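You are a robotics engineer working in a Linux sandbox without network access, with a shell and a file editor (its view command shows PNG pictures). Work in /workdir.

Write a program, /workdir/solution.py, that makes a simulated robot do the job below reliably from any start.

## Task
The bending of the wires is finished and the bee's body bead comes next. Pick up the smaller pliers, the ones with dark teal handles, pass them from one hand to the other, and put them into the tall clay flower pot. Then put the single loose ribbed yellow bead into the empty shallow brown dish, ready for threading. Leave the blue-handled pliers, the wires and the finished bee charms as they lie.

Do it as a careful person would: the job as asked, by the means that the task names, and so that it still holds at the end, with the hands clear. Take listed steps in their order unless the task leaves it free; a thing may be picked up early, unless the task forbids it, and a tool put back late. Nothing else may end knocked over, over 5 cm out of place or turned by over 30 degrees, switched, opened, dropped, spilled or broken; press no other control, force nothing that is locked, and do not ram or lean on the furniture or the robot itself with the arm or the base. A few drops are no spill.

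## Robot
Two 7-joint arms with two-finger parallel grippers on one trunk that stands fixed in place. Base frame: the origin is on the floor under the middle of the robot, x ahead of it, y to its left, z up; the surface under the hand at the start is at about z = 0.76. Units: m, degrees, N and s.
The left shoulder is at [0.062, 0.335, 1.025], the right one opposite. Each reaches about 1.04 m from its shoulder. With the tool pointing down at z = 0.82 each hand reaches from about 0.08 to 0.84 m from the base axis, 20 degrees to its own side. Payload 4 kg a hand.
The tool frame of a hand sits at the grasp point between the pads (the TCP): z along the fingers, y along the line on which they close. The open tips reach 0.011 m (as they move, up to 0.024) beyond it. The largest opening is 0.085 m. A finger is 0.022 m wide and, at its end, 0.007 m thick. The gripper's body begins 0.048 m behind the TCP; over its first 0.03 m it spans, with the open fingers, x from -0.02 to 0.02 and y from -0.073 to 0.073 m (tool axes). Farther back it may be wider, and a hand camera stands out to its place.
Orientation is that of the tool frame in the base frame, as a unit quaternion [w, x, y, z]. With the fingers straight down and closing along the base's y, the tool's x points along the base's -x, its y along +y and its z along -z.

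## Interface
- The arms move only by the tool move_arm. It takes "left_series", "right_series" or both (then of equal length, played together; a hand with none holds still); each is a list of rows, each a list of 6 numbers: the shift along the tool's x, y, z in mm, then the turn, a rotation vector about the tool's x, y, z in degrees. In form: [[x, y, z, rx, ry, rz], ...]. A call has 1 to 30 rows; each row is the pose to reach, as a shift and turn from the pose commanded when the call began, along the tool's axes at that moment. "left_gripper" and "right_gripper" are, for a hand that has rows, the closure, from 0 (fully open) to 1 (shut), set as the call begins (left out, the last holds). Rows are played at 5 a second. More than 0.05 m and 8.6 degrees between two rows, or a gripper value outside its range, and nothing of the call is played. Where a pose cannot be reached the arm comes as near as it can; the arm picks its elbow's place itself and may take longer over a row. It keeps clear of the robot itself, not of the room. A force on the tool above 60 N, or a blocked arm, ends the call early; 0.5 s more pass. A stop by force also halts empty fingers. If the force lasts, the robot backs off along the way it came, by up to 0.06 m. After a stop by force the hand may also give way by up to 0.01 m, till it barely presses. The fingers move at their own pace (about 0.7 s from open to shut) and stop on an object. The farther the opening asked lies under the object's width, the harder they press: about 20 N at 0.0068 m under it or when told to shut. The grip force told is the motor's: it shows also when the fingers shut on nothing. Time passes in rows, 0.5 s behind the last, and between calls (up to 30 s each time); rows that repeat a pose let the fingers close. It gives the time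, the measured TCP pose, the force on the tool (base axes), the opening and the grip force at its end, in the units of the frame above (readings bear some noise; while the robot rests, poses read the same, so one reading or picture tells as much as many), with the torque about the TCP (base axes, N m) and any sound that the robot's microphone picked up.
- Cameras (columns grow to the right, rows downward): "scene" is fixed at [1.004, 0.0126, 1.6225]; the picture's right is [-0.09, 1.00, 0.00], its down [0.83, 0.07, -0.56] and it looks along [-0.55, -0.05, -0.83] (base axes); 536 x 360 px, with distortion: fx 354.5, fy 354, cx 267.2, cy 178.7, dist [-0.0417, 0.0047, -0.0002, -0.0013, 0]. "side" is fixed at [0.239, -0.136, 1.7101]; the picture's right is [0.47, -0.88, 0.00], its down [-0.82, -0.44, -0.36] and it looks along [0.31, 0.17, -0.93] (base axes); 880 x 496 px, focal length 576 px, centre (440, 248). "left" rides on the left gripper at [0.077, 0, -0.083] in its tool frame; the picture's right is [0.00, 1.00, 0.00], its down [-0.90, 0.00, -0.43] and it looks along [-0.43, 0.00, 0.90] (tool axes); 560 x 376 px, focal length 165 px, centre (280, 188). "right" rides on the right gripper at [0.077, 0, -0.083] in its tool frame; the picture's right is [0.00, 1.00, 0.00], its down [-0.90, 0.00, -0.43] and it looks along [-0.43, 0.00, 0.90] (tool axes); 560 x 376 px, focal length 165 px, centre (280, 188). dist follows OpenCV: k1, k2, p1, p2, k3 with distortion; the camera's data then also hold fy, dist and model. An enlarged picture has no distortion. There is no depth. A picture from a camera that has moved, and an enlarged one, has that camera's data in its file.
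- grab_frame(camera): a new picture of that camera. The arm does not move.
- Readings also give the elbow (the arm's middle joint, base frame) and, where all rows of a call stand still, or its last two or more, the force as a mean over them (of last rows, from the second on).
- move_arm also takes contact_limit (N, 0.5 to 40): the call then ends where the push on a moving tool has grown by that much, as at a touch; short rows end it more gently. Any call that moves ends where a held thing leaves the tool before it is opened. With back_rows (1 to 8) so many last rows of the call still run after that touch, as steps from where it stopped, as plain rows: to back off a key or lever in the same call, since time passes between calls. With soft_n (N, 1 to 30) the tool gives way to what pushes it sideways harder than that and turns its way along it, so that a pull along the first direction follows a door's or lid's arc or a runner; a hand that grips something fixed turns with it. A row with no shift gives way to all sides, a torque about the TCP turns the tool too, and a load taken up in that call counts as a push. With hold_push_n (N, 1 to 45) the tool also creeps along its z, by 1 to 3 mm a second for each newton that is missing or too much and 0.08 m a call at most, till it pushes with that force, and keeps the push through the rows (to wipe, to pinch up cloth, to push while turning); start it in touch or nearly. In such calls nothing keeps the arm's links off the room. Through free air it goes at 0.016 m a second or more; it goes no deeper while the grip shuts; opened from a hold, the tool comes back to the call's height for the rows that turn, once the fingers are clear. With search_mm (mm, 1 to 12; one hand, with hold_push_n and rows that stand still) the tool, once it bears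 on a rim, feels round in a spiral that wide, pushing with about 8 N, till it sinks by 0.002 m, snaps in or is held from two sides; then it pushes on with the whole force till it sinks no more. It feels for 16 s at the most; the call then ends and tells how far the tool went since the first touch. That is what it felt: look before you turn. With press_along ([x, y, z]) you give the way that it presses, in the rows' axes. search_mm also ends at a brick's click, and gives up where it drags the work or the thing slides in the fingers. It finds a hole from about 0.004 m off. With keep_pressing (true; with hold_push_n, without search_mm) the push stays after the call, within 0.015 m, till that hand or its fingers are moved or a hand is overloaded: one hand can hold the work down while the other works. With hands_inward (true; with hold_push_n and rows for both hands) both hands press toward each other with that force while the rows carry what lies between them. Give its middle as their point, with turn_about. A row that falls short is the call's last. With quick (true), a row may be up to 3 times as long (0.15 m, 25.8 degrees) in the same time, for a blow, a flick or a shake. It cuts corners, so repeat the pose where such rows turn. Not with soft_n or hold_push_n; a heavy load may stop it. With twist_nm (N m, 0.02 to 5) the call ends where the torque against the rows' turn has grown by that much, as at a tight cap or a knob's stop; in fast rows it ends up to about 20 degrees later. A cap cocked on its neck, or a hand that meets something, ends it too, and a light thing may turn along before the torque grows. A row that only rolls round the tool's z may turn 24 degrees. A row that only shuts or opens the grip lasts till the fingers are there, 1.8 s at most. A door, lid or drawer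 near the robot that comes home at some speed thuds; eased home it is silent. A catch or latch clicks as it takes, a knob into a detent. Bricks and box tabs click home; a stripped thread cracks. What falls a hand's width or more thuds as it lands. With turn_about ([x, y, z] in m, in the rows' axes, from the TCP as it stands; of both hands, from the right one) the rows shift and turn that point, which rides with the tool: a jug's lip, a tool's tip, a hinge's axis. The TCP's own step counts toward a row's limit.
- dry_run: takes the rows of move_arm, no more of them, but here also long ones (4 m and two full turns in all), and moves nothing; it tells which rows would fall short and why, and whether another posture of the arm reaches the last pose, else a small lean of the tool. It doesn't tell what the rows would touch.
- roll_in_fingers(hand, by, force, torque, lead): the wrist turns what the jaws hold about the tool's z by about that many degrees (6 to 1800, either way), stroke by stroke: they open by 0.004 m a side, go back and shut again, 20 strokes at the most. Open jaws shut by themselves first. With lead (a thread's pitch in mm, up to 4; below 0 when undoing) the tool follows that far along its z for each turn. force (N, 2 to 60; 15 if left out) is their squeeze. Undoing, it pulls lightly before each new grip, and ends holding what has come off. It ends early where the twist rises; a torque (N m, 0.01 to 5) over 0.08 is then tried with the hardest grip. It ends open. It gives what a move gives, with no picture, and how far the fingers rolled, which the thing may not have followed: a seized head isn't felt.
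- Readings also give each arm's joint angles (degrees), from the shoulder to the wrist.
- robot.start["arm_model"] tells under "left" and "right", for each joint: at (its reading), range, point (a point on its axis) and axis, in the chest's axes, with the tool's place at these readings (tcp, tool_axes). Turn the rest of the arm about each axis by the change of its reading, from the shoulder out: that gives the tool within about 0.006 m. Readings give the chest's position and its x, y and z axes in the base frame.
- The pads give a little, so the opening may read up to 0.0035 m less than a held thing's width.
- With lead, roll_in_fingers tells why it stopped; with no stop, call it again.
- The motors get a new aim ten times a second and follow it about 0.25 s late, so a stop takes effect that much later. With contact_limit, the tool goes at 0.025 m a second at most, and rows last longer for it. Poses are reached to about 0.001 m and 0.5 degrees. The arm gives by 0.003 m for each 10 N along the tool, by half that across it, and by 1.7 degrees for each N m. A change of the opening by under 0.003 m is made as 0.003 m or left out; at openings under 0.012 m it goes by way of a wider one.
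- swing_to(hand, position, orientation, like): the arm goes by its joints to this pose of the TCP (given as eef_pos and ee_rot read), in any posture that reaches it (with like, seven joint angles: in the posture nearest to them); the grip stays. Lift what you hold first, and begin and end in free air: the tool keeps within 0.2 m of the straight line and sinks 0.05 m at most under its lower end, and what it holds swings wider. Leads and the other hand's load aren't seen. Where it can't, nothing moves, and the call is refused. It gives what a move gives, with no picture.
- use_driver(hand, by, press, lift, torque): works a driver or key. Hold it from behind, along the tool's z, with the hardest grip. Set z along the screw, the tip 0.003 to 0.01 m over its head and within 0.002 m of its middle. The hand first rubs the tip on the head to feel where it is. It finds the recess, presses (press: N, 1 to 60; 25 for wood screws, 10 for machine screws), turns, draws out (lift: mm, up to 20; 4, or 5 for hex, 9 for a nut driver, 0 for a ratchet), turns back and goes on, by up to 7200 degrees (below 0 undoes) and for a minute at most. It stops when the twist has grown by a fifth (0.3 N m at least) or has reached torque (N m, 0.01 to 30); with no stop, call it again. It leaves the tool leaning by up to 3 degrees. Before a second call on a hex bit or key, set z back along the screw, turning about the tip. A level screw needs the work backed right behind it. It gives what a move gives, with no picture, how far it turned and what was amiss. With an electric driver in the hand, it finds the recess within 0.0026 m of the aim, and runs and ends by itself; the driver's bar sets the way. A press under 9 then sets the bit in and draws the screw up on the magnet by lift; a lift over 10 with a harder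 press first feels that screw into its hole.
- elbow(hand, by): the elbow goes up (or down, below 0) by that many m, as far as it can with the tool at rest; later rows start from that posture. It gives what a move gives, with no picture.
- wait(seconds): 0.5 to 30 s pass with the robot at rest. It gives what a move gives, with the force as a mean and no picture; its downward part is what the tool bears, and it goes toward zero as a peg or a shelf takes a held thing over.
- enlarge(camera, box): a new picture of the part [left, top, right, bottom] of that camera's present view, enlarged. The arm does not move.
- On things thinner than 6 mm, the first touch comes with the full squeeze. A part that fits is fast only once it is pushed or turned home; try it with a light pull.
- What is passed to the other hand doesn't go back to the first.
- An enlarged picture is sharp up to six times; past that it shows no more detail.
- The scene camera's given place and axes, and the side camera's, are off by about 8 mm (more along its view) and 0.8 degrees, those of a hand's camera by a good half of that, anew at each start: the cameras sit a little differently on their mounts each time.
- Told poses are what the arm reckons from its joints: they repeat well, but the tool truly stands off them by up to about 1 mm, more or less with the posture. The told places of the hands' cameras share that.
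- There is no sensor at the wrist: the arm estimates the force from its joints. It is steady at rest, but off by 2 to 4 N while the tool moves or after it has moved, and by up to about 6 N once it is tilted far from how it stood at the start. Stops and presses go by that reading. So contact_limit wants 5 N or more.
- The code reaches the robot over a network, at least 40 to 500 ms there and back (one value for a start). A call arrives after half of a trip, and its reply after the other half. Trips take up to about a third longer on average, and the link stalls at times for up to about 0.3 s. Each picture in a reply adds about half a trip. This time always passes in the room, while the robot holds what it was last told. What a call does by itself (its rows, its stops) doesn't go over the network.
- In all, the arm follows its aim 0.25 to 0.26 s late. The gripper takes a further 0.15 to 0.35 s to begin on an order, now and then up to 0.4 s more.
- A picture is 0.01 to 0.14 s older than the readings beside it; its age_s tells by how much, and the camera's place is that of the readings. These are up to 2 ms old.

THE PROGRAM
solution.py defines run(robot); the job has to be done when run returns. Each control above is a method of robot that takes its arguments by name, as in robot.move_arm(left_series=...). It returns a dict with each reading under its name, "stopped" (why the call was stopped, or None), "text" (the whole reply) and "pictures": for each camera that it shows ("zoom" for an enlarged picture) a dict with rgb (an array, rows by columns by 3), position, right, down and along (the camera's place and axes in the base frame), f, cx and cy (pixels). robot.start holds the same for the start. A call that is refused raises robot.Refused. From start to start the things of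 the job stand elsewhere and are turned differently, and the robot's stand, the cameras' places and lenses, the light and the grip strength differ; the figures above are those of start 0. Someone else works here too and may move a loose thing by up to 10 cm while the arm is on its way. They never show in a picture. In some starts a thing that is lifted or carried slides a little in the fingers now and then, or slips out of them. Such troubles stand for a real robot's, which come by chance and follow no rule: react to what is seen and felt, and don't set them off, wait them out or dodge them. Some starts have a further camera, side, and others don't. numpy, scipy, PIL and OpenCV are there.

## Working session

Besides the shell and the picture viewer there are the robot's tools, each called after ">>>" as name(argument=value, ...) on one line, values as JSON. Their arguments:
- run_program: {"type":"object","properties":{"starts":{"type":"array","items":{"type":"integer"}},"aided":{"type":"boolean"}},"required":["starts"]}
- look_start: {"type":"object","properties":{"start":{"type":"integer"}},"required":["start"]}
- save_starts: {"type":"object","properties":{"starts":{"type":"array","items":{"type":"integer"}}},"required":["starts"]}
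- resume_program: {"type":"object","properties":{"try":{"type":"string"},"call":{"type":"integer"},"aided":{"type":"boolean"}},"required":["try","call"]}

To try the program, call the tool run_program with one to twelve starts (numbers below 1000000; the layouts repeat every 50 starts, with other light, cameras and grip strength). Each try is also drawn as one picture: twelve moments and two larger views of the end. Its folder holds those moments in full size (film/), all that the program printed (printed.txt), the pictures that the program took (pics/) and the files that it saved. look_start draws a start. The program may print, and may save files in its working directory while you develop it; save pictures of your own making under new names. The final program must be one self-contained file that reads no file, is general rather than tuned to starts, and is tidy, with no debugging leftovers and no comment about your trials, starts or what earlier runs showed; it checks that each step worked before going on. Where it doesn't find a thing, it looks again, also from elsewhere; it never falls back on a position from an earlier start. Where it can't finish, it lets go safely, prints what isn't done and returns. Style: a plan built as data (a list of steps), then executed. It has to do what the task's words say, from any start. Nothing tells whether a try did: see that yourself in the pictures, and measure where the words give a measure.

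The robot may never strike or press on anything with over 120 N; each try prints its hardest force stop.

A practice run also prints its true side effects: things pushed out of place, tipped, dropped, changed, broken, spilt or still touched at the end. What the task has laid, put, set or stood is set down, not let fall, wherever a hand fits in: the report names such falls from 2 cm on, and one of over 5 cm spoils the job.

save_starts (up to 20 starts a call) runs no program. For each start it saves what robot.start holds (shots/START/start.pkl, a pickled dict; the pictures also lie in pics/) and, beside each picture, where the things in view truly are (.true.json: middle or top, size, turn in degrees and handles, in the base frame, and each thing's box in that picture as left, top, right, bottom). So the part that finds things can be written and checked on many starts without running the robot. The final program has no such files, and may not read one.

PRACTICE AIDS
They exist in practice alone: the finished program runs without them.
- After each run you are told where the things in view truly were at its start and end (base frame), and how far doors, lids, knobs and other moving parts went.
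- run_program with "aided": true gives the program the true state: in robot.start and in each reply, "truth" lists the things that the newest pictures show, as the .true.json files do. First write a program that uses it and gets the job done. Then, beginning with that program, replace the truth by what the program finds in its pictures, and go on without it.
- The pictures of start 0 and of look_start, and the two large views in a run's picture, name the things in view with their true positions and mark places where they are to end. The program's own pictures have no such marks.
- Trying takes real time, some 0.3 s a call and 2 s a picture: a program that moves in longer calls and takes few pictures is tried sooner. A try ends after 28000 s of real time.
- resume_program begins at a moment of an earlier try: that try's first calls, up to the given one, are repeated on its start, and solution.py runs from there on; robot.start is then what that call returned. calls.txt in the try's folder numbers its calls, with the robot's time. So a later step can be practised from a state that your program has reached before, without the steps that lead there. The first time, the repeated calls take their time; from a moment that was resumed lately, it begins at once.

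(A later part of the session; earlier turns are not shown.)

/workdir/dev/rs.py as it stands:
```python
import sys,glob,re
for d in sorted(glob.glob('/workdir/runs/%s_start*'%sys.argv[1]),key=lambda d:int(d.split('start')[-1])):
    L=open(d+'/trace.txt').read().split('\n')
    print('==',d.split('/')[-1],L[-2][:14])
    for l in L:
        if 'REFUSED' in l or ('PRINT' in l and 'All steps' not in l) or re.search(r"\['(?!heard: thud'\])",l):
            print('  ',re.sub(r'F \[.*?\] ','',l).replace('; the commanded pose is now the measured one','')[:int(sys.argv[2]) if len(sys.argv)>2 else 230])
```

>>> run_program(starts=[30,31,32,33,34,36,37,38,39,40,41,42], aided=true)

```text
start 30: the program ran to its end; ended at 119 s after 61 calls; force stops 0; side effects: none; picture: runs/012_start30/film.png
truly, at the start (base frame, m): round nose pliers middle [0.713, -0.028, 0.764], turned -92.0 degrees; clay plant pot middle [0.582, -0.074, 0.816], turned 129.0 degrees; ribbed bead middle [0.851, -0.267, 0.766], turned 23.0 degrees; bead dish middle [0.631, -0.27, 0.771], turned -179.0 degrees; order card middle [0.5, -0.618, 0.76], turned -2.0 degrees
truly, at the end (base frame, m): round nose pliers middle [0.574, -0.064, 0.822], turned -81.0 degrees; clay plant pot middle [0.582, -0.074, 0.816], turned 129.0 degrees; ribbed bead middle [0.625, -0.273, 0.77], turned 85.0 degrees; bead dish middle [0.631, -0.27, 0.771], turned -179.0 degrees; order card middle [0.5, -0.618, 0.76], turned -2.0 degrees; rubber stamp middle [0.605, -0.622, 0.799], turned -10.0 degrees; vise jaw middle [0.429, 0.77, 0.824], slid to 0.01 (shut 0.0, open 0.03); pair of wings middle [0.736, 0.524, 0.765], turned -87.0 degrees; wing dish middle [0.755, 0.525, 0.771], turned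 -90.0 degrees; pair of wings middle [0.755, 0.527, 0.765], turned -94.0 degrees
truly, parts that move: vise jaw slides from 0 (shut) to 30 (open) mm: 10 at the start, 10 to 10 on the way, 10 at the end; pliers handle turns from 0 (shut) to 23 (open) degrees: 22.6 at the start, 22.6 to 22.6 on the way, 22.6 at the end; pliers handle turns from 0 (shut) to 34 (open) degrees: 0 at the start, 0 to 0 on the way, 0 at the end; stock drawer slides from 0 (shut) to 320 (open) mm: 0 at the start, 0 to 0 on the way, 0 at the end; pliers handle turns from 0 (shut) to 23 (open) degrees: -0 at the start, -0 to -0 on the way, -0 at the end; pliers handle turns from 0 (shut) to 23 (open) degrees: -0 at the start, -0 to -0 on the way, -0 at the end; pliers handle turns from 0 (shut) to 23 (open) degrees: -0 at the start, -0 to -0 on the way, -0 at the end; pliers handle turns from 0 (shut) to 23 (open) degrees: 22.6 at the start, 22.6 to 22.6 on the way, 22.6 at the end
All steps are done.
t=119 calls=61

start 31: the program ran to its end; ended at 127 s after 61 calls; force stops 0; side effects: none; picture: runs/012_start31/film.png
truly, at the start (base frame, m): round nose pliers middle [0.699, -0.017, 0.764], turned -135.0 degrees; clay plant pot middle [0.67, 0.293, 0.816], turned 63.0 degrees; ribbed bead middle [0.789, -0.089, 0.766], turned -41.0 degrees; bead dish middle [0.522, -0.109, 0.771], turned -74.0 degrees
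truly, at the end (base frame, m): round nose pliers middle [0.666, 0.302, 0.82], turned -83.0 degrees; clay plant pot middle [0.67, 0.293, 0.816], turned 63.0 degrees; ribbed bead middle [0.52, -0.109, 0.77], turned 85.0 degrees; bead dish middle [0.522, -0.109, 0.771], turned -74.0 degrees; pliers handle middle [0.695, 0.299, 0.834], turned to 22.6 degrees (shut 0.0, open 23.0); order card middle [0.5, -0.618, 0.76], turned -2.0 degrees; rubber stamp middle [0.605, -0.622, 0.799], turned -10.0 degrees; vise jaw middle [0.429, 0.77, 0.824], slid to 0.01 (shut 0.0, open 0.03); pair of wings middle [0.736, 0.524, 0.765], turned -87.0 degrees; wing dish middle [0.755, 0.525, 0.771], turned -90.0 degrees; pair of wings middle [0.755, 0.527, 0.765], turned -94.0 degrees
truly, parts that move: vise jaw slides from 0 (shut) to 30 (open) mm: 10 at the start, 10 to 10 on the way, 10 at the end; pliers handle turns from 0 (shut) to 23 (open) degrees: 22.6 at the start, 22.6 to 22.6 on the way, 22.6 at the end; pliers handle turns from 0 (shut) to 34 (open) degrees: 0 at the start, 0 to 0 on the way, 0 at the end; stock drawer slides from 0 (shut) to 320 (open) mm: 0 at the start, 0 to 0 on the way, 0 at the end; pliers handle turns from 0 (shut) to 23 (open) degrees: -0 at the start, -0 to -0 on the way, -0 at the end; pliers handle turns from 0 (shut) to 23 (open) degrees: -0 at the start, -0 to -0 on the way, -0 at the end; pliers handle turns from 0 (shut) to 23 (open) degrees: -0 at the start, -0 to -0 on the way, -0 at the end; pliers handle turns from 0 (shut) to 23 (open) degrees: 22.6 at the start, 22.6 to 22.6 on the way, 22.6 at the end
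All steps are done.
t=127 calls=61

start 32: the program ran to its end; ended at 141 s after 60 calls; force stops 0; side effects: none; picture: runs/012_start32/film.png
truly, at the start (base frame, m): round nose pliers middle [0.97, -0.221, 0.764], turned 177.0 degrees; clay plant pot middle [0.606, 0.231, 0.816], turned -77.0 degrees; ribbed bead middle [0.737, -0.063, 0.766], turned -162.0 degrees; bead dish middle [0.502, -0.219, 0.771], turned 74.0 degrees
truly, at the end (base frame, m): round nose pliers middle [0.603, 0.211, 0.825], turned 58.0 degrees; clay plant pot middle [0.606, 0.231, 0.816], turned -77.0 degrees; ribbed bead middle [0.503, -0.216, 0.77], turned -166.0 degrees; bead dish middle [0.502, -0.219, 0.771], turned 74.0 degrees; order card middle [0.5, -0.568, 0.76], turned -2.0 degrees; rubber stamp middle [0.605, -0.572, 0.799], turned -10.0 degrees; pliers handle middle [0.631, 0.21, 0.84], turned to 22.6 degrees (shut 0.0, open 23.0); ink pad middle [0.575, -0.685, 0.768], turned -90.0 degrees
truly, parts that move: pliers handle turns from 0 (shut) to 23 (open) degrees: 22.6 at the start, -0 to 22.6 on the way, 22.6 at the end; scale tare button slides from 0 (shut) to 2 (open) mm: -0 at the start, -0 to -0 on the way, -0 at the end; pliers handle turns from 0 (shut) to 23 (open) degrees: -0 at the start, -0 to -0 on the way, -0 at the end; pliers handle turns from 0 (shut) to 34 (open) degrees: 0 at the start, 0 to 0 on the way, 0 at the end; pliers handle turns from 0 (shut) to 23 (open) degrees: -0 at the start, -0 to -0 on the way, -0 at the end; pliers handle turns from 0 (shut) to 23 (open) degrees: -0 at the start, -0 to -0 on the way, -0 at the end; pliers handle turns from 0 (shut) to 23 (open) degrees: 22.6 at the start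, 22.6 to 22.6 on the way, 22.6 at the end; pliers handle turns from 0 (shut) to 23 (open) degrees: 22.6 at the start, 22.6 to 22.6 on the way, 22.6 at the end
All steps are done.
t=140 calls=60

start 33: the program ran to its end; ended at 161 s after 78 calls; force stops 0; side effects: none; picture: runs/012_start33/film.png
truly, at the start (base frame, m): round nose pliers middle [1.0, -0.244, 0.764], turned 78.0 degrees; clay plant pot middle [0.465, 0.249, 0.816], turned 134.0 degrees; ribbed bead middle [0.653, -0.068, 0.766], turned 126.0 degrees; bead dish middle [0.56, -0.09, 0.771], turned -22.0 degrees; order card middle [0.45, -0.668, 0.76], turned -2.0 degrees; rubber stamp middle [0.555, -0.672, 0.799], turned -10.0 degrees
truly, at the end (base frame, m): round nose pliers middle [0.456, 0.256, 0.82], turned -80.0 degrees; clay plant pot middle [0.465, 0.249, 0.816], turned 134.0 degrees; ribbed bead middle [0.56, -0.088, 0.77], turned 126.0 degrees; bead dish middle [0.56, -0.09, 0.771], turned -22.0 degrees; pliers handle middle [0.485, 0.257, 0.831], turned to 22.6 degrees (shut 0.0, open 23.0); pair of wings middle [0.686, 0.474, 0.765], turned -87.0 degrees; rubber stamp middle [0.555, -0.672, 0.799], turned -10.0 degrees; vise jaw middle [0.379, 0.72, 0.824], slid to 0.01 (shut 0.0, open 0.03); order card middle [0.45, -0.668, 0.76], turned -2.0 degrees; wing dish middle [0.705, 0.475, 0.771], turned -90.0 degrees; pair of wings middle [0.705, 0.477, 0.765], turned -94.0 degrees; pair of wings middle [0.724, 0.475, 0.765], turned -84.0 degrees; bee charm middle [0.719, -0.427, 0.765], turned -55.0 degrees; vise crank middle [0.328, 0.72, 0.792], turned to 900.0 degrees (shut 0.0, open 2690.0); bee charm middle [0.726, -0.569, 0.765], turned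 -42.0 degrees; wire bending jig middle [0.58, 0.74, 0.794], turned -80.0 degrees
truly, parts that move: vise jaw slides from 0 (shut) to 30 (open) mm: 10 at the start, 10 to 10 on the way, 10 at the end; vise crank turns from 0 (shut) to 2690 (open) degrees: 900 at the start, 900 to 900 on the way, 900 at the end; pliers handle turns from 0 (shut) to 23 (open) degrees: 22.6 at the start, 22.6 to 22.6 on the way, 22.6 at the end; pliers handle turns from 0 (shut) to 34 (open) degrees: 0 at the start, 0 to 0 on the way, 0 at the end; scale tare button slides from 0 (shut) to 2 (open) mm: -0 at the start, -0 to -0 on the way, -0 at the end; pliers handle turns from 0 (shut) to 23 (open) degrees: 22.6 at the start, 22.6 to 22.6 on the way, 22.6 at the end; pliers handle turns from 0 (shut) to 23 (open) degrees: 22.6 at the start, 22.6 to 22.6 on the way, 22.6 at the end; stock drawer slides from 0 (shut) to 320 (open) mm: 0 at the start, 0 to 0 on the way, 0 at the end
pick up the teal pliers: the teal pliers did not stay in place
All steps are done.
t=161 calls=78

start 34: the program ran to its end; ended at 125 s after 63 calls; force stops 0; side effects: none; picture: runs/012_start34/film.png
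truly, at the start (base frame, m): round nose pliers middle [0.931, -0.197, 0.764], turned -119.0 degrees; clay plant pot middle [0.533, 0.364, 0.816], turned -92.0 degrees; ribbed bead middle [0.815, -0.254, 0.766], turned 174.0 degrees; bead dish middle [0.641, -0.095, 0.771], turned -126.0 degrees
truly, at the end (base frame, m): round nose pliers middle [0.53, 0.384, 0.825], turned -74.0 degrees; clay plant pot middle [0.533, 0.364, 0.816], turned -92.0 degrees; ribbed bead middle [0.641, -0.095, 0.77], turned -163.0 degrees; bead dish middle [0.641, -0.095, 0.771], turned -126.0 degrees; pliers handle middle [0.559, 0.38, 0.839], turned to 22.6 degrees (shut 0.0, open 23.0); order card middle [0.5, -0.618, 0.76], turned -2.0 degrees; rubber stamp middle [0.605, -0.622, 0.799], turned -10.0 degrees; vise jaw middle [0.429, 0.77, 0.824], slid to 0.01 (shut 0.0, open 0.03); pair of wings middle [0.736, 0.524, 0.765], turned -87.0 degrees; wing dish middle [0.755, 0.525, 0.771], turned -90.0 degrees; pair of wings middle [0.755, 0.527, 0.765], turned -94.0 degrees
truly, parts that move: vise jaw slides from 0 (shut) to 30 (open) mm: 10 at the start, 10 to 10 on the way, 10 at the end; pliers handle turns from 0 (shut) to 23 (open) degrees: 22.6 at the start, -0 to 22.6 on the way, 22.6 at the end; scale tare button slides from 0 (shut) to 2 (open) mm: -0 at the start, -0 to -0 on the way, -0 at the end; pliers handle turns from 0 (shut) to 23 (open) degrees: -0 at the start, -0 to -0 on the way, -0 at the end; pliers handle turns from 0 (shut) to 34 (open) degrees: 0 at the start, 0 to 0 on the way, 0 at the end; pliers handle turns from 0 (shut) to 23 (open) degrees: -0 at the start, -0 to -0 on the way, -0 at the end; punch lever turns from 0 (shut) to 24 (open)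 degrees: -0 at the start, -0 to -0 on the way, -0 at the end; punch ram slides from 0 (shut) to 9 (open) mm: -0 at the start, -0 to -0 on the way, -0 at the end
All steps are done.
t=125 calls=63

start 36: the program ran to its end; ended at 162 s after 74 calls; force stops 0; side effects: none; picture: runs/012_start36/film.png
truly, at the start (base frame, m): round nose pliers middle [0.856, -0.125, 0.764], turned 120.0 degrees; clay plant pot middle [0.735, 0.357, 0.816], turned 60.0 degrees; ribbed bead middle [0.768, -0.233, 0.766], turned 177.0 degrees; bead dish middle [0.541, -0.282, 0.771], turned 26.0 degrees
truly, at the end (base frame, m): round nose pliers middle [0.727, 0.344, 0.823], turned 57.0 degrees; clay plant pot middle [0.735, 0.357, 0.816], turned 60.0 degrees; ribbed bead middle [0.541, -0.283, 0.77], turned -174.0 degrees; bead dish middle [0.541, -0.282, 0.771], turned 26.0 degrees; order card middle [0.55, -0.618, 0.76], turned -2.0 degrees; pliers handle middle [0.755, 0.337, 0.837], turned to 22.6 degrees (shut 0.0, open 23.0); rubber stamp middle [0.655, -0.622, 0.799], turned -10.0 degrees
truly, parts that move: pliers handle turns from 0 (shut) to 23 (open) degrees: 22.6 at the start, 22.6 to 22.6 on the way, 22.6 at the end; pliers handle turns from 0 (shut) to 34 (open) degrees: 0 at the start, 0 to 0 on the way, 0 at the end; stock drawer slides from 0 (shut) to 320 (open) mm: 0 at the start, 0 to 0 on the way, 0 at the end; scale tare button slides from 0 (shut) to 2 (open) mm: -0 at the start, -0 to -0 on the way, -0 at the end; pliers handle turns from 0 (shut) to 23 (open) degrees: 22.6 at the start, 22.6 to 22.6 on the way, 22.6 at the end; pliers handle turns from 0 (shut) to 23 (open) degrees: 22.6 at the start, 22.6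 to 22.6 on the way, 22.6 at the end; pliers handle turns from 0 (shut) to 23 (open) degrees: 22.6 at the start, 22.6 to 22.6 on the way, 22.6 at the end; pliers handle turns from 0 (shut) to 23 (open) degrees: 22.6 at the start, 22.6 to 22.6 on the way, 22.6 at the end
All steps are done.
t=162 calls=74

start 37: the program ran to its end; ended at 139 s after 65 calls; force stops 0; side effects: none; picture: runs/012_start37/film.png
truly, at the start (base frame, m): round nose pliers middle [0.824, -0.043, 0.764], turned -5.0 degrees; clay plant pot middle [0.673, 0.335, 0.816], turned 34.0 degrees; ribbed bead middle [0.814, 0.164, 0.766], turned -44.0 degrees; bead dish middle [0.506, -0.197, 0.771], turned 60.0 degrees; order card middle [0.5, -0.568, 0.76], turned -2.0 degrees
truly, at the end (base frame, m): round nose pliers middle [0.679, 0.356, 0.826], turned -106.0 degrees; clay plant pot middle [0.673, 0.335, 0.816], turned 34.0 degrees; ribbed bead middle [0.507, -0.193, 0.77], turned -48.0 degrees; bead dish middle [0.506, -0.197, 0.771], turned 60.0 degrees; order card middle [0.5, -0.568, 0.76], turned -2.0 degrees; pliers handle middle [0.702, 0.339, 0.838], turned to 22.6 degrees (shut 0.0, open 23.0); rubber stamp middle [0.605, -0.572, 0.799], turned -10.0 degrees; ink pad middle [0.575, -0.685, 0.768], turned -90.0 degrees; pair of wings middle [0.736, 0.574, 0.765], turned -87.0 degrees
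truly, parts that move: pliers handle turns from 0 (shut) to 23 (open) degrees: 22.6 at the start, 22.6 to 22.6 on the way, 22.6 at the end; pliers handle turns from 0 (shut) to 34 (open) degrees: 0 at the start, 0 to 0 on the way, 0 at the end; pliers handle turns from 0 (shut) to 23 (open) degrees: 22.6 at the start, 22.6 to 22.6 on the way, 22.6 at the end; scale tare button slides from 0 (shut) to 2 (open) mm: -0 at the start, -0 to -0 on the way, -0 at the end; pliers handle turns from 0 (shut) to 23 (open) degrees: 22.6 at the start, 22.6 to 22.6 on the way, 22.6 at the end; stock drawer slides from 0 (shut) to 320 (open) mm: 0 at the start, 0 to 0 on the way, 0 at the end; pliers handle turns from 0 (shut) to 23 (open) degrees: -0 at the start, -0 to -0 on the way, -0 at the end; pliers handle turns from 0 (shut) to 23 (open) degrees: -0 at the start, -0 to 22.6 on the way, 22.6 at the end
pick up the teal pliers: the teal pliers did not show under the hand
All steps are done.
t=139 calls=65

start 38: the program ran to its end; ended at 155 s after 67 calls; force stops 0; side effects: none; picture: runs/012_start38/film.png
truly, at the start (base frame, m): round nose pliers middle [0.83, -0.269, 0.764], turned 73.0 degrees; clay plant pot middle [0.554, 0.092, 0.816], turned -22.0 degrees; ribbed bead middle [0.834, -0.117, 0.766], turned 33.0 degrees; bead dish middle [0.63, -0.364, 0.771], turned -48.0 degrees
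truly, at the end (base frame, m): round nose pliers middle [0.546, 0.098, 0.82], turned -70.0 degrees; clay plant pot middle [0.554, 0.092, 0.816], turned -22.0 degrees; ribbed bead middle [0.628, -0.359, 0.77], turned -46.0 degrees; bead dish middle [0.63, -0.364, 0.771], turned -48.0 degrees; vise jaw middle [0.479, 0.72, 0.824], slid to 0.01 (shut 0.0, open 0.03); order card middle [0.55, -0.668, 0.76], turned -2.0 degrees; vise crank middle [0.428, 0.72, 0.792], turned to 900.0 degrees (shut 0.0, open 2690.0); pliers handle middle [0.575, 0.103, 0.832], turned to 22.6 degrees (shut 0.0, open 23.0); rubber stamp middle [0.655, -0.672, 0.799], turned -10.0 degrees
truly, parts that move: vise jaw slides from 0 (shut) to 30 (open) mm: 10 at the start, 10 to 10 on the way, 10 at the end; vise crank turns from 0 (shut) to 2690 (open) degrees: 900 at the start, 900 to 900 on the way, 900 at the end; pliers handle turns from 0 (shut) to 23 (open) degrees: 22.6 at the start, 22.6 to 22.6 on the way, 22.6 at the end; pliers handle turns from 0 (shut) to 34 (open) degrees: 0 at the start, 0 to 0 on the way, 0 at the end; pliers handle turns from 0 (shut) to 23 (open) degrees: 22.6 at the start, 22.6 to 22.6 on the way, 22.6 at the end; pliers handle turns from 0 (shut) to 23 (open) degrees: 22.6 at the start, 22.6 to 22.6 on the way, 22.6 at the end; stock drawer slides from 0 (shut) to 320 (open) mm: 0 at the start, 0 to 0 on the way, 0 at the end; pliers handle turns from 0 (shut) to 23 (open) degrees: -0 at the start, -0 to -0 on the way, -0 at the end
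pick up the teal pliers: the teal pliers did not stay in place
All steps are done.
t=154 calls=67

start 39: the program ran to its end; ended at 126 s after 57 calls; force stops 0; side effects: none; picture: runs/012_start39/film.png
truly, at the start (base frame, m): round nose pliers middle [0.794, -0.284, 0.764], turned -55.0 degrees; clay plant pot middle [0.669, 0.286, 0.816], turned 11.0 degrees; ribbed bead middle [0.734, 0.026, 0.766], turned -177.0 degrees; bead dish middle [0.566, -0.197, 0.771], turned -43.0 degrees
truly, at the end (base frame, m): round nose pliers middle [0.659, 0.301, 0.824], turned -69.0 degrees; clay plant pot middle [0.669, 0.286, 0.816], turned 11.0 degrees; ribbed bead middle [0.56, -0.193, 0.77], turned -137.0 degrees; bead dish middle [0.566, -0.197, 0.771], turned -43.0 degrees; pliers handle middle [0.688, 0.304, 0.836], turned to 22.6 degrees (shut 0.0, open 23.0); vise jaw middle [0.429, 0.72, 0.824], slid to 0.01 (shut 0.0, open 0.03); order card middle [0.5, -0.668, 0.76], turned -2.0 degrees; rubber stamp middle [0.605, -0.672, 0.799], turned -10.0 degrees; vise crank middle [0.378, 0.72, 0.792], turned to 900.0 degrees (shut 0.0, open 2690.0); pair of wings middle [0.736, 0.474, 0.765], turned -87.0 degrees; wing dish middle [0.755, 0.475, 0.771], turned -90.0 degrees; pair of wings middle [0.755, 0.477, 0.765], turned -94.0 degrees; pair of wings middle [0.774, 0.475, 0.765], turned -84.0 degrees
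truly, parts that move: vise jaw slides from 0 (shut) to 30 (open) mm: 10 at the start, 10 to 10 on the way, 10 at the end; vise crank turns from 0 (shut) to 2690 (open) degrees: 900 at the start, 900 to 900 on the way, 900 at the end; pliers handle turns from 0 (shut) to 23 (open) degrees: 22.6 at the start, -0 to 22.6 on the way, 22.6 at the end; pliers handle turns from 0 (shut) to 23 (open) degrees: -0 at the start, -0 to -0 on the way, -0 at the end; pliers handle turns from 0 (shut) to 34 (open) degrees: 0 at the start, 0 to 0 on the way, 0 at the end; pliers handle turns from 0 (shut) to 23 (open) degrees: -0 at the start, -0 to -0 on the way, -0 at the end; pliers handle turns from 0 (shut) to 23 (open) degrees: 22.6 at the start, 22.6 to 22.6 on the way, 22.6 at the end; pliers handle turns from 0 (shut) to 23 (open) degrees: 22.6 at the start, 22.6 to 22.6 on the way, 22.6 at the end
All steps are done.
t=126 calls=57

start 40: the program ran to its end; ended at 134 s after 61 calls; force stops 0; side effects: none; picture: runs/012_start40/film.png
truly, at the start (base frame, m): round nose pliers middle [0.936, -0.221, 0.764], turned 180.0 degrees; clay plant pot middle [0.692, 0.296, 0.816], turned 127.0 degrees; ribbed bead middle [0.844, -0.086, 0.766], turned 10.0 degrees; bead dish middle [0.657, -0.103, 0.771], turned -136.0 degrees
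truly, at the end (base frame, m): round nose pliers middle [0.686, 0.31, 0.823], turned -73.0 degrees; clay plant pot middle [0.692, 0.296, 0.816], turned 127.0 degrees; ribbed bead middle [0.655, -0.102, 0.77], turned -19.0 degrees; bead dish middle [0.657, -0.103, 0.771], turned -136.0 degrees; order card middle [0.55, -0.568, 0.76], turned -2.0 degrees; pliers handle middle [0.715, 0.311, 0.836], turned to 22.6 degrees (shut 0.0, open 23.0); rubber stamp middle [0.655, -0.572, 0.799], turned -10.0 degrees; ink pad middle [0.625, -0.685, 0.768], turned -90.0 degrees
truly, parts that move: pliers handle turns from 0 (shut) to 23 (open) degrees: 22.6 at the start, -0 to 22.6 on the way, 22.6 at the end; pliers handle turns from 0 (shut) to 23 (open) degrees: -0 at the start, -0 to -0 on the way, -0 at the end; pliers handle turns from 0 (shut) to 34 (open) degrees: 0 at the start, 0 to 0 on the way, 0 at the end; pliers handle turns from 0 (shut) to 23 (open) degrees: -0 at the start, -0 to -0 on the way, -0 at the end; pliers handle turns from 0 (shut) to 23 (open) degrees: -0 at the start, -0 to -0 on the way, -0 at the end; pliers handle turns from 0 (shut) to 23 (open) degrees: -0 at the start, -0 to -0 on the way, -0 at the end; pliers handle turns from 0 (shut) to 23 (open) degrees: 22.6 at the start, 22.6 to 22.6 on the way, 22.6 at the end; pliers handle turns from 0 (shut) to 23 (open) degrees: 22.6 at the start, 22.6 to 22.6 on the way, 22.6 at the end
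All steps are done.
t=134 calls=61

start 41: the program ran to its end; ended at 133 s after 59 calls; force stops 0; side effects: none; picture: runs/012_start41/film.png
truly, at the start (base frame, m): round nose pliers middle [0.752, -0.077, 0.764], turned 13.0 degrees; clay plant pot middle [0.668, 0.203, 0.816], turned 89.0 degrees; ribbed bead middle [0.695, -0.178, 0.766], turned 162.0 degrees; bead dish middle [0.642, 0.065, 0.771], turned -81.0 degrees
truly, at the end (base frame, m): round nose pliers middle [0.66, 0.219, 0.824], turned -53.0 degrees; clay plant pot middle [0.668, 0.203, 0.816], turned 89.0 degrees; ribbed bead middle [0.641, 0.071, 0.77], turned -107.0 degrees; bead dish middle [0.642, 0.065, 0.771], turned -81.0 degrees; order card middle [0.5, -0.568, 0.76], turned -2.0 degrees; rubber stamp middle [0.605, -0.572, 0.799], turned -10.0 degrees; pliers handle middle [0.687, 0.226, 0.839], turned to 22.6 degrees (shut 0.0, open 23.0); ink pad middle [0.575, -0.685, 0.768], turned -90.0 degrees; pair of wings middle [0.736, 0.574, 0.765], turned -87.0 degrees
truly, parts that move: pliers handle turns from 0 (shut) to 23 (open) degrees: 22.6 at the start, 22.6 to 22.6 on the way, 22.6 at the end; pliers handle turns from 0 (shut) to 34 (open) degrees: 0 at the start, 0 to 0 on the way, 0 at the end; stock drawer slides from 0 (shut) to 320 (open) mm: 0 at the start, 0 to 0 on the way, 0 at the end; pliers handle turns from 0 (shut) to 23 (open) degrees: -0 at the start, -0 to -0 on the way, -0 at the end; pliers handle turns from 0 (shut) to 23 (open) degrees: -0 at the start, -0 to 22.6 on the way, 22.6 at the end; pliers handle turns from 0 (shut) to 23 (open) degrees: 22.6 at the start, 22.6 to 22.6 on the way, 22.6 at the end; pliers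 handle turns from 0 (shut) to 23 (open) degrees: 22.6 at the start, 22.6 to 22.6 on the way, 22.6 at the end; pliers handle turns from 0 (shut) to 23 (open) degrees: 22.6 at the start, 22.6 to 22.6 on the way, 22.6 at the end
All steps are done.
t=132 calls=59

start 42: the program ran to its end; ended at 177 s after 79 calls; force stops 0; side effects: none; picture: runs/012_start42/film.png
truly, at the start (base frame, m): round nose pliers middle [0.985, -0.161, 0.764], turned -6.0 degrees; clay plant pot middle [0.608, 0.138, 0.816], turned 70.0 degrees; ribbed bead middle [0.771, -0.064, 0.766], turned 75.0 degrees; bead dish middle [0.588, -0.161, 0.771], turned 90.0 degrees
truly, at the end (base frame, m): round nose pliers middle [0.61, 0.157, 0.824], turned -101.0 degrees; clay plant pot middle [0.608, 0.138, 0.816], turned 70.0 degrees; ribbed bead middle [0.584, -0.16, 0.77], turned -22.0 degrees; bead dish middle [0.588, -0.161, 0.771], turned 90.0 degrees; order card middle [0.5, -0.618, 0.76], turned -2.0 degrees; rubber stamp middle [0.605, -0.622, 0.799], turned -10.0 degrees; pliers handle middle [0.636, 0.142, 0.837], turned to 22.6 degrees (shut 0.0, open 23.0); vise jaw middle [0.429, 0.77, 0.824], slid to 0.01 (shut 0.0, open 0.03); pair of wings middle [0.736, 0.524, 0.765], turned -87.0 degrees; wing dish middle [0.755, 0.525, 0.771], turned -90.0 degrees; pair of wings middle [0.755, 0.527, 0.765], turned -94.0 degrees; ink pad middle [0.575, -0.735, 0.768], turned -90.0 degrees
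truly, parts that move: vise jaw slides from 0 (shut) to 30 (open) mm: 10 at the start, 10 to 10 on the way, 10 at the end; pliers handle turns from 0 (shut) to 23 (open) degrees: 22.6 at the start, 22.6 to 22.6 on the way, 22.6 at the end; scale tare button slides from 0 (shut) to 2 (open) mm: -0 at the start, -0 to -0 on the way, -0 at the end; pliers handle turns from 0 (shut) to 34 (open) degrees: 0 at the start, 0 to 0 on the way, 0 at the end; pliers handle turns from 0 (shut) to 23 (open) degrees: 22.6 at the start, 22.6 to 22.6 on the way, 22.6 at the end; pliers handle turns from 0 (shut) to 23 (open) degrees: 22.6 at the start, 22.6 to 22.6 on the way, 22.6 at the end; pliers handle turns from 0 (shut) to 23 (open) degrees: 22.5 at the start, 22.5 to 22.5 on the way, 22.5 at the end; pliers handle turns from 0 (shut) to 23 (open) degrees: 22.6 at the start, -0 to 22.6 on the way, 22.6 at the end
pick up the teal pliers: the teal pliers did not stay in place
All steps are done.
t=177 calls=79
```

```bash
cd /workdir && ls runs | tail -15 && python3 dev/rs.py 011 200; python3 dev/rs.py 012 200
```

```text
011_start27
011_start28
011_start29
012_start30
012_start31
012_start32
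012_start33
012_start34
012_start36
012_start37
012_start38
012_start39
012_start40
012_start41
012_start42
== 011_start18 [ 148.0 #71] P
   [  79.5 #37]   . move_arm right 4 [0.5153, -0.2543, 0.9839] o 0.0429 [-24, 70, -55, 45, 1, 118, -62] ['right hand out of reach, approached as far as the arm can: row 4 (row 4: joint 6 at its end (1 is
== 011_start19 [ 177.9 #71] P
   [  94.6 #37]   . move_arm right 5 [0.5463, -0.1905, 0.9698] o 0.0429 [-16, 75, -61, 36, 5, 117, -67] ['right hand out of reach, approached as far as the arm can: row 3 (row 3: joint 6 at its end (1 is
== 011_start20 [ 208.1 #93] P
   [  60.9 #24] PRINT pick up the teal pliers: the teal pliers did not stay in place
   [  82.6 #34]   . move_arm right 25 [0.4915, -0.1651, 0.9646] o 0.0 [-61, 56, -78, 130, -18, 1, 87] ['heard: thud, thud', 'stopped in row 25 (right hand): the held thing left the tool']
   [  84.1 #35] PRINT pass the pliers to the other hand: it slipped out of the right hand
== 011_start21 [ 143.5 #69] P
   [  32.3 #15]   . move_arm right 5 [0.8599, -0.1714, 0.7936] o 0.0 [16, 72, 6, 32, 4, 56, -25] ['heard: thud', 'stopped in row 1 (right hand): the held thing left the tool']
   [  32.3 #15] PRINT pick up the teal pliers: the fingers did not close on the teal pliers as they should
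== 011_start22 [ 134.3 #59] P
   [  58.6 #25]   . move_arm right 5 [0.5175, -0.2553, 0.9845] o 0.0436 [-24, 70, -56, 45, 1, 117, -62] ['right hand out of reach, approached as far as the arm can: row 5 (row 5: joint 6 at its end (1 is
== 011_start23 [ 146.5 #71] P
   [  77.1 #37]   . move_arm right 5 [0.5346, -0.2307, 0.9609] o 0.0428 [-18, 70, -44, 40, -6, 117, -57] ['right hand out of reach, approached as far as the arm can: row 2 (row 2: joint 6 at its end (1 i
== 011_start24 [ 124.4 #62] P
== 011_start25 [ 120.2 #59] P
== 011_start26 [ 125.4 #60] P
== 011_start27 [ 121.2 #60] P
== 011_start28 [ 159.9 #68] P
== 011_start29 [ 145.9 #61] P
== 012_start30 [ 119.3 #61] P
== 012_start31 [ 126.6 #61] P
== 012_start32 [ 140.5 #60] P
== 012_start33 [ 161.2 #78] P
   [  53.6 #24] PRINT pick up the teal pliers: the teal pliers did not stay in place
== 012_start34 [ 125.4 #63] P
== 012_start36 [ 162.4 #74] P
== 012_start37 [ 138.7 #65] P
   [  28.8 #12] PRINT pick up the teal pliers: the teal pliers did not show under the hand
== 012_start38 [ 154.4 #67] P
   [  27.9 #12] PRINT pick up the teal pliers: the teal pliers did not stay in place
   [  74.1 #32]   . move_arm right 4 [0.6444, -0.2306, 1.0016] o 0.0429 [-16, 76, -72, 16, 16, 118, -79] ['right hand out of reach, approached as far as the arm can: row 4 (row 4: joint 6 at its end (1 i
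== 012_start39 [ 125.6 #57] P
== 012_start40 [ 133.9 #61] P
== 012_start41 [ 132.5 #59] P
   [  55.7 #25]   . move_arm right 4 [0.6406, -0.2207, 1.0058] o 0.0433 [-12, 71, -46, 17, -3, 118, -74] ['right hand out of reach, approached as far as the arm can: row 4 (row 4: joint 6 at its end (1 i
== 012_start42 [ 177.0 #79] P
   [  27.9 #12] PRINT pick up the teal pliers: the teal pliers did not stay in place
```

>>> run_program(starts=[43,44,45,46,47,48,49], aided=true)

```text
start 43: the program ran to its end; ended at 159 s after 63 calls; force stops 0; side effects: none; picture: runs/013_start43/film.png
truly, at the start (base frame, m): round nose pliers middle [0.753, -0.107, 0.764], turned -104.0 degrees; clay plant pot middle [0.66, 0.155, 0.816], turned 151.0 degrees; ribbed bead middle [0.856, -0.181, 0.766], turned -53.0 degrees; bead dish middle [0.533, -0.068, 0.771], turned 135.0 degrees
truly, at the end (base frame, m): round nose pliers middle [0.66, 0.17, 0.823], turned -96.0 degrees; clay plant pot middle [0.66, 0.155, 0.816], turned 151.0 degrees; ribbed bead middle [0.533, -0.068, 0.77], turned -34.0 degrees; bead dish middle [0.533, -0.068, 0.771], turned 135.0 degrees; order card middle [0.5, -0.568, 0.76], turned -2.0 degrees; rubber stamp middle [0.605, -0.572, 0.799], turned -10.0 degrees; ink pad middle [0.575, -0.685, 0.768], turned -90.0 degrees; pliers handle middle [0.687, 0.159, 0.836], turned to 22.6 degrees (shut 0.0, open 23.0)
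truly, parts that move: pliers handle turns from 0 (shut) to 23 (open) degrees: 22.6 at the start, 22.6 to 22.6 on the way, 22.6 at the end; pliers handle turns from 0 (shut) to 34 (open) degrees: 0 at the start, 0 to 0 on the way, 0 at the end; stock drawer slides from 0 (shut) to 320 (open) mm: 0 at the start, 0 to 0 on the way, 0 at the end; pliers handle turns from 0 (shut) to 23 (open) degrees: -0 at the start, -0 to -0 on the way, -0 at the end; pliers handle turns from 0 (shut) to 23 (open) degrees: -0 at the start, -0 to 22.6 on the way, 22.6 at the end; pliers handle turns from 0 (shut) to 23 (open) degrees: 22.6 at the start, 22.6 to 22.6 on the way, 22.6 at the end; pliers handle turns from 0 (shut) to 23 (open) degrees: 22.6 at the start, 22.6 to 22.6 on the way, 22.6 at the end; pliers handle turns from 0 (shut) to 23 (open) degrees: 22.6 at the start, 22.6 to 22.6 on the way, 22.6 at the end
All steps are done.
t=158 calls=63

start 44: the program ran to its end; ended at 155 s after 80 calls; force stops 0; side effects: none; picture: runs/013_start44/film.png
truly, at the start (base frame, m): round nose pliers middle [0.844, -0.244, 0.764], turned 78.0 degrees; clay plant pot middle [0.342, 0.188, 0.816], turned -3.0 degrees; ribbed bead middle [0.566, -0.144, 0.766], turned -46.0 degrees; bead dish middle [0.384, -0.234, 0.771], turned 166.0 degrees; long nose pliers middle [0.671, 0.023, 0.765], turned -20.0 degrees; pliers handle middle [0.666, 0.046, 0.765], turned to 0.0 degrees (shut 0.0, open 34.0); curved wire middle [0.683, -0.02, 0.76]
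truly, at the end (base frame, m): round nose pliers middle [0.335, 0.179, 0.82], turned 91.0 degrees; clay plant pot middle [0.342, 0.188, 0.816], turned -3.0 degrees; ribbed bead middle [0.384, -0.23, 0.77], turned 18.0 degrees; bead dish middle [0.384, -0.234, 0.771], turned 166.0 degrees; pair of wings middle [0.536, 0.524, 0.765], turned -87.0 degrees; bee charm middle [0.569, -0.377, 0.765], turned -55.0 degrees; wing dish middle [0.555, 0.525, 0.771], turned -90.0 degrees; pair of wings middle [0.555, 0.527, 0.765], turned -94.0 degrees; bee charm middle [0.576, -0.519, 0.765], turned -42.0 degrees; pair of wings middle [0.574, 0.525, 0.765], turned -84.0 degrees; pliers handle middle [0.365, 0.185, 0.832], turned to 22.6 degrees (shut 0.0, open 23.0); rubber stamp middle [0.405, -0.622, 0.799], turned -10.0 degrees; round bead middle [0.677, -0.471, 0.77], turned -80.0 degrees; round bead middle [0.671, -0.495, 0.77], turned -21.0 degrees; amber bead middle [0.695, -0.382, 0.77], turned -78.0 degrees; round bead middle [0.692, -0.487, 0.77], turned -39.0 degrees
truly, parts that move: pliers handle turns from 0 (shut) to 34 (open) degrees: 0 at the start, 0 to 0 on the way, 0 at the end; punch lever turns from 0 (shut) to 24 (open) degrees: -0 at the start, -0 to -0 on the way, -0 at the end; punch ram slides from 0 (shut) to 9 (open) mm: -0 at the start, -0 to -0 on the way, -0 at the end; punch drawer slides from 0 (shut) to 50 (open) mm: 0 at the start, 0 to 0 on the way, 0 at the end; pliers handle turns from 0 (shut) to 23 (open) degrees: 22.6 at the start, -0 to 22.6 on the way, 22.6 at the end; scale tare button slides from 0 (shut) to 2 (open) mm: -0 at the start, -0 to -0 on the way, -0 at the end; pliers handle turns from 0 (shut) to 23 (open) degrees: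 22.6 at the start, 22.6 to 22.6 on the way, 22.6 at the end; pliers handle turns from 0 (shut) to 34 (open) degrees: 0 at the start, 0 to 0 on the way, 0 at the end
pick up the teal pliers: the teal pliers did not stay in place
pass the pliers to the other hand: it slipped out of the right hand
All steps are done.
t=155 calls=80

start 45: the program ran to its end; ended at 158 s after 73 calls; force stops 0; side effects: none; picture: runs/013_start45/film.png
truly, at the start (base frame, m): round nose pliers middle [0.864, -0.157, 0.764], turned -85.0 degrees; clay plant pot middle [0.456, 0.157, 0.816], turned -29.0 degrees; ribbed bead middle [0.75, -0.189, 0.766], turned -124.0 degrees; bead dish middle [0.489, -0.039, 0.771], turned 66.0 degrees
truly, at the end (base frame, m): round nose pliers middle [0.452, 0.174, 0.824], turned -80.0 degrees; clay plant pot middle [0.456, 0.157, 0.816], turned -29.0 degrees; ribbed bead middle [0.49, -0.04, 0.77], turned -146.0 degrees; bead dish middle [0.489, -0.039, 0.771], turned 66.0 degrees; rubber stamp middle [0.555, -0.572, 0.799], turned -10.0 degrees; order card middle [0.45, -0.568, 0.76], turned -2.0 degrees; pliers handle middle [0.481, 0.169, 0.837], turned to 22.6 degrees (shut 0.0, open 23.0); ink pad middle [0.525, -0.685, 0.768], turned -90.0 degrees; bee charm middle [0.726, -0.469, 0.765], turned -42.0 degrees; wing dish middle [0.705, 0.575, 0.771], turned -90.0 degrees; bee charm middle [0.719, -0.327, 0.765], turned -55.0 degrees
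truly, parts that move: pliers handle turns from 0 (shut) to 23 (open) degrees: 22.6 at the start, -0 to 22.6 on the way, 22.6 at the end; pliers handle turns from 0 (shut) to 23 (open) degrees: 22.6 at the start, 22.6 to 22.6 on the way, 22.6 at the end; scale tare button slides from 0 (shut) to 2 (open) mm: -0 at the start, -0 to -0 on the way, -0 at the end; pliers handle turns from 0 (shut) to 34 (open) degrees: 0 at the start, 0 to 0 on the way, 0 at the end; pliers handle turns from 0 (shut) to 23 (open) degrees: 22.6 at the start, 22.6 to 22.6 on the way, 22.6 at the end; stock drawer slides from 0 (shut) to 320 (open) mm: 0 at the start, 0 to 0 on the way, 0 at the end; pliers handle turns from 0 (shut) to 23 (open) degrees: -0 at the start, -0 to -0 on the way, -0 at the end; pliers handle turns from 0 (shut) to 23 (open) degrees: -0 at the start, -0 to 22.6 on the way, 22.6 at the end
All steps are done.
t=158 calls=73

start 46: the program ran to its end; ended at 128 s after 62 calls; force stops 0; side effects: none; picture: runs/013_start46/film.png
truly, at the start (base frame, m): round nose pliers middle [0.855, -0.137, 0.764], turned 63.0 degrees; clay plant pot middle [0.421, 0.175, 0.816], turned -53.0 degrees; ribbed bead middle [0.588, -0.09, 0.766], turned -47.0 degrees; bead dish middle [0.373, -0.026, 0.771], turned -125.0 degrees; bee charm middle [0.619, -0.327, 0.765], turned -55.0 degrees
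truly, at the end (base frame, m): round nose pliers middle [0.41, 0.192, 0.825], turned -55.0 degrees; clay plant pot middle [0.421, 0.175, 0.816], turned -53.0 degrees; ribbed bead middle [0.373, -0.022, 0.77], turned -45.0 degrees; bead dish middle [0.373, -0.026, 0.771], turned -125.0 degrees; pliers handle middle [0.439, 0.199, 0.838], turned to 22.6 degrees (shut 0.0, open 23.0); rubber stamp middle [0.455, -0.572, 0.799], turned -10.0 degrees; order card middle [0.35, -0.568, 0.76], turned -2.0 degrees; bee charm middle [0.626, -0.469, 0.765], turned -42.0 degrees; pair of wings middle [0.586, 0.574, 0.765], turned -87.0 degrees; bee charm middle [0.619, -0.327, 0.765], turned -55.0 degrees; wing dish middle [0.605, 0.575, 0.771], turned -90.0 degrees; pair of wings middle [0.605, 0.577, 0.765], turned -94.0 degrees; pair of wings middle [0.624, 0.575, 0.765], turned -84.0 degrees; round bead middle [0.721, -0.445, 0.77], turned -21.0 degrees; ink pad middle [0.425, -0.685, 0.768], turned -90.0 degrees; round bead middle [0.727, -0.421, 0.77], turned -80.0 degrees
truly, parts that move: punch ram slides from 0 (shut) to 9 (open) mm: -0 at the start, -0 to -0 on the way, -0 at the end; pliers handle turns from 0 (shut) to 23 (open) degrees: 22.6 at the start, -0 to 22.6 on the way, 22.6 at the end; scale tare button slides from 0 (shut) to 2 (open) mm: -0 at the start, -0 to -0 on the way, -0 at the end; pliers handle turns from 0 (shut) to 23 (open) degrees: -0 at the start, -0 to -0 on the way, -0 at the end; pliers handle turns from 0 (shut) to 34 (open) degrees: 0 at the start, 0 to 0 on the way, 0 at the end; pliers handle turns from 0 (shut) to 23 (open) degrees: 22.6 at the start, 22.6 to 22.6 on the way, 22.6 at the end; pliers handle turns from 0 (shut) to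 23 (open) degrees: 22.6 at the start, 22.6 to 22.6 on the way, 22.6 at the end; pliers handle turns from 0 (shut) to 23 (open) degrees: 22.6 at the start, 22.6 to 22.6 on the way, 22.6 at the end
All steps are done.
t=128 calls=62

start 47: the program ran to its end; ended at 137 s after 60 calls; force stops 0; side effects: none; picture: runs/013_start47/film.png
truly, at the start (base frame, m): round nose pliers middle [0.784, -0.034, 0.764], turned 73.0 degrees; clay plant pot middle [0.697, 0.277, 0.816], turned 46.0 degrees; ribbed bead middle [0.77, -0.219, 0.766], turned -172.0 degrees; bead dish middle [0.604, 0.03, 0.771], turned 92.0 degrees
truly, at the end (base frame, m): round nose pliers middle [0.687, 0.286, 0.82], turned -94.0 degrees; clay plant pot middle [0.697, 0.277, 0.816], turned 46.0 degrees; ribbed bead middle [0.604, 0.029, 0.77], turned -147.0 degrees; bead dish middle [0.604, 0.03, 0.771], turned 92.0 degrees; order card middle [0.55, -0.568, 0.76], turned -2.0 degrees; rubber stamp middle [0.655, -0.572, 0.799], turned -10.0 degrees; pliers handle middle [0.717, 0.281, 0.83], turned to 22.6 degrees (shut 0.0, open 23.0); ink pad middle [0.625, -0.685, 0.768], turned -90.0 degrees
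truly, parts that move: pliers handle turns from 0 (shut) to 23 (open) degrees: 22.6 at the start, 22.6 to 22.6 on the way, 22.6 at the end; pliers handle turns from 0 (shut) to 34 (open) degrees: 0 at the start, 0 to 0 on the way, 0 at the end; stock drawer slides from 0 (shut) to 320 (open) mm: 0 at the start, 0 to 0 on the way, 0 at the end; pliers handle turns from 0 (shut) to 23 (open) degrees: -0 at the start, -0 to -0 on the way, -0 at the end; pliers handle turns from 0 (shut) to 23 (open) degrees: -0 at the start, -0 to 22.6 on the way, 22.6 at the end; pliers handle turns from 0 (shut) to 23 (open) degrees: 22.6 at the start, 22.6 to 22.6 on the way, 22.6 at the end; pliers handle turns from 0 (shut) to 23 (open) degrees: 22.6 at the start, 22.6 to 22.6 on the way, 22.6 at the end; pliers handle turns from 0 (shut) to 23 (open) degrees: 22.6 at the start, 22.6 to 22.6 on the way, 22.6 at the end
All steps are done.
t=136 calls=60

start 48: the program ran to its end; ended at 146 s after 57 calls; force stops 0; side effects: none; picture: runs/013_start48/film.png
truly, at the start (base frame, m): round nose pliers middle [0.731, -0.192, 0.764], turned 39.0 degrees; clay plant pot middle [0.571, 0.349, 0.816], turned 19.0 degrees; ribbed bead middle [0.773, 0.106, 0.766], turned 37.0 degrees; bead dish middle [0.543, -0.11, 0.771], turned 101.0 degrees; order card middle [0.45, -0.618, 0.76], turned -2.0 degrees
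truly, at the end (base frame, m): round nose pliers middle [0.57, 0.361, 0.822], turned -83.0 degrees; clay plant pot middle [0.571, 0.349, 0.816], turned 19.0 degrees; ribbed bead middle [0.539, -0.106, 0.77], turned -42.0 degrees; bead dish middle [0.543, -0.11, 0.771], turned 101.0 degrees; pliers handle middle [0.599, 0.356, 0.836], turned to 22.6 degrees (shut 0.0, open 23.0); rubber stamp middle [0.555, -0.622, 0.799], turned -10.0 degrees; order card middle [0.45, -0.618, 0.76], turned -2.0 degrees; pair of wings middle [0.686, 0.524, 0.765], turned -87.0 degrees; wing dish middle [0.705, 0.525, 0.771], turned -90.0 degrees; pair of wings middle [0.705, 0.527, 0.765], turned -94.0 degrees; bee charm middle [0.719, -0.377, 0.765], turned -55.0 degrees; pair of wings middle [0.724, 0.525, 0.765], turned -84.0 degrees; bee charm middle [0.726, -0.519, 0.765], turned -42.0 degrees; vise jaw middle [0.379, 0.77, 0.824], slid to 0.01 (shut 0.0, open 0.03); ink pad middle [0.525, -0.735, 0.768], turned -90.0 degrees
truly, parts that move: vise jaw slides from 0 (shut) to 30 (open) mm: 10 at the start, 10 to 10 on the way, 10 at the end; pliers handle turns from 0 (shut) to 23 (open) degrees: 22.6 at the start, 22.6 to 22.6 on the way, 22.6 at the end; pliers handle turns from 0 (shut) to 34 (open) degrees: 0 at the start, 0 to 0 on the way, 0 at the end; stock drawer slides from 0 (shut) to 320 (open) mm: 0 at the start, 0 to 0 on the way, 0 at the end; pliers handle turns from 0 (shut) to 23 (open) degrees: -0 at the start, -0 to -0 on the way, -0 at the end; pliers handle turns from 0 (shut) to 23 (open) degrees: -0 at the start, -0 to -0 on the way, -0 at the end; pliers handle turns from 0 (shut) to 23 (open) degrees: -0 at the start, -0 to -0 on the way, -0 at the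 end; pliers handle turns from 0 (shut) to 23 (open) degrees: 22.6 at the start, 22.6 to 22.6 on the way, 22.6 at the end
All steps are done.
t=146 calls=57

start 49: the program ran to its end; ended at 135 s after 63 calls; force stops 0; side effects: none; picture: runs/013_start49/film.png
truly, at the start (base frame, m): round nose pliers middle [0.898, -0.253, 0.764], turned 139.0 degrees; clay plant pot middle [0.61, 0.116, 0.816], turned -15.0 degrees; ribbed bead middle [0.846, -0.126, 0.766], turned 54.0 degrees; bead dish middle [0.539, -0.156, 0.771], turned -158.0 degrees
truly, at the end (base frame, m): round nose pliers middle [0.604, 0.108, 0.82], turned 70.0 degrees; clay plant pot middle [0.61, 0.116, 0.816], turned -15.0 degrees; ribbed bead middle [0.537, -0.155, 0.77], turned -40.0 degrees; bead dish middle [0.539, -0.156, 0.771], turned -158.0 degrees; order card middle [0.5, -0.618, 0.76], turned -2.0 degrees; rubber stamp middle [0.605, -0.622, 0.799], turned -10.0 degrees; vise jaw middle [0.429, 0.77, 0.824], slid to 0.01 (shut 0.0, open 0.03); pair of wings middle [0.736, 0.524, 0.765], turned -87.0 degrees; pliers handle middle [0.633, 0.105, 0.834], turned to 22.6 degrees (shut 0.0, open 23.0); wing dish middle [0.755, 0.525, 0.771], turned -90.0 degrees; pair of wings middle [0.755, 0.527, 0.765], turned -94.0 degrees
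truly, parts that move: vise jaw slides from 0 (shut) to 30 (open) mm: 10 at the start, 10 to 10 on the way, 10 at the end; pliers handle turns from 0 (shut) to 23 (open) degrees: 22.6 at the start, -0 to 22.6 on the way, 22.6 at the end; scale tare button slides from 0 (shut) to 2 (open) mm: -0 at the start, -0 to -0 on the way, -0 at the end; pliers handle turns from 0 (shut) to 23 (open) degrees: -0 at the start, -0 to -0 on the way, -0 at the end; pliers handle turns from 0 (shut) to 34 (open) degrees: 0 at the start, 0 to 0 on the way, 0 at the end; pliers handle turns from 0 (shut) to 23 (open) degrees: -0 at the start, -0 to -0 on the way, -0 at the end; pliers handle turns from 0 (shut) to 23 (open) degrees: -0 at the start, -0 to -0 on the way, -0 at the end; pliers handle turns from 0 (shut) to 23 (open) degrees: 22.6 at the start, 22.6 to 22.6 on the way, 22.6 at the end
All steps are done.
t=135 calls=63
```

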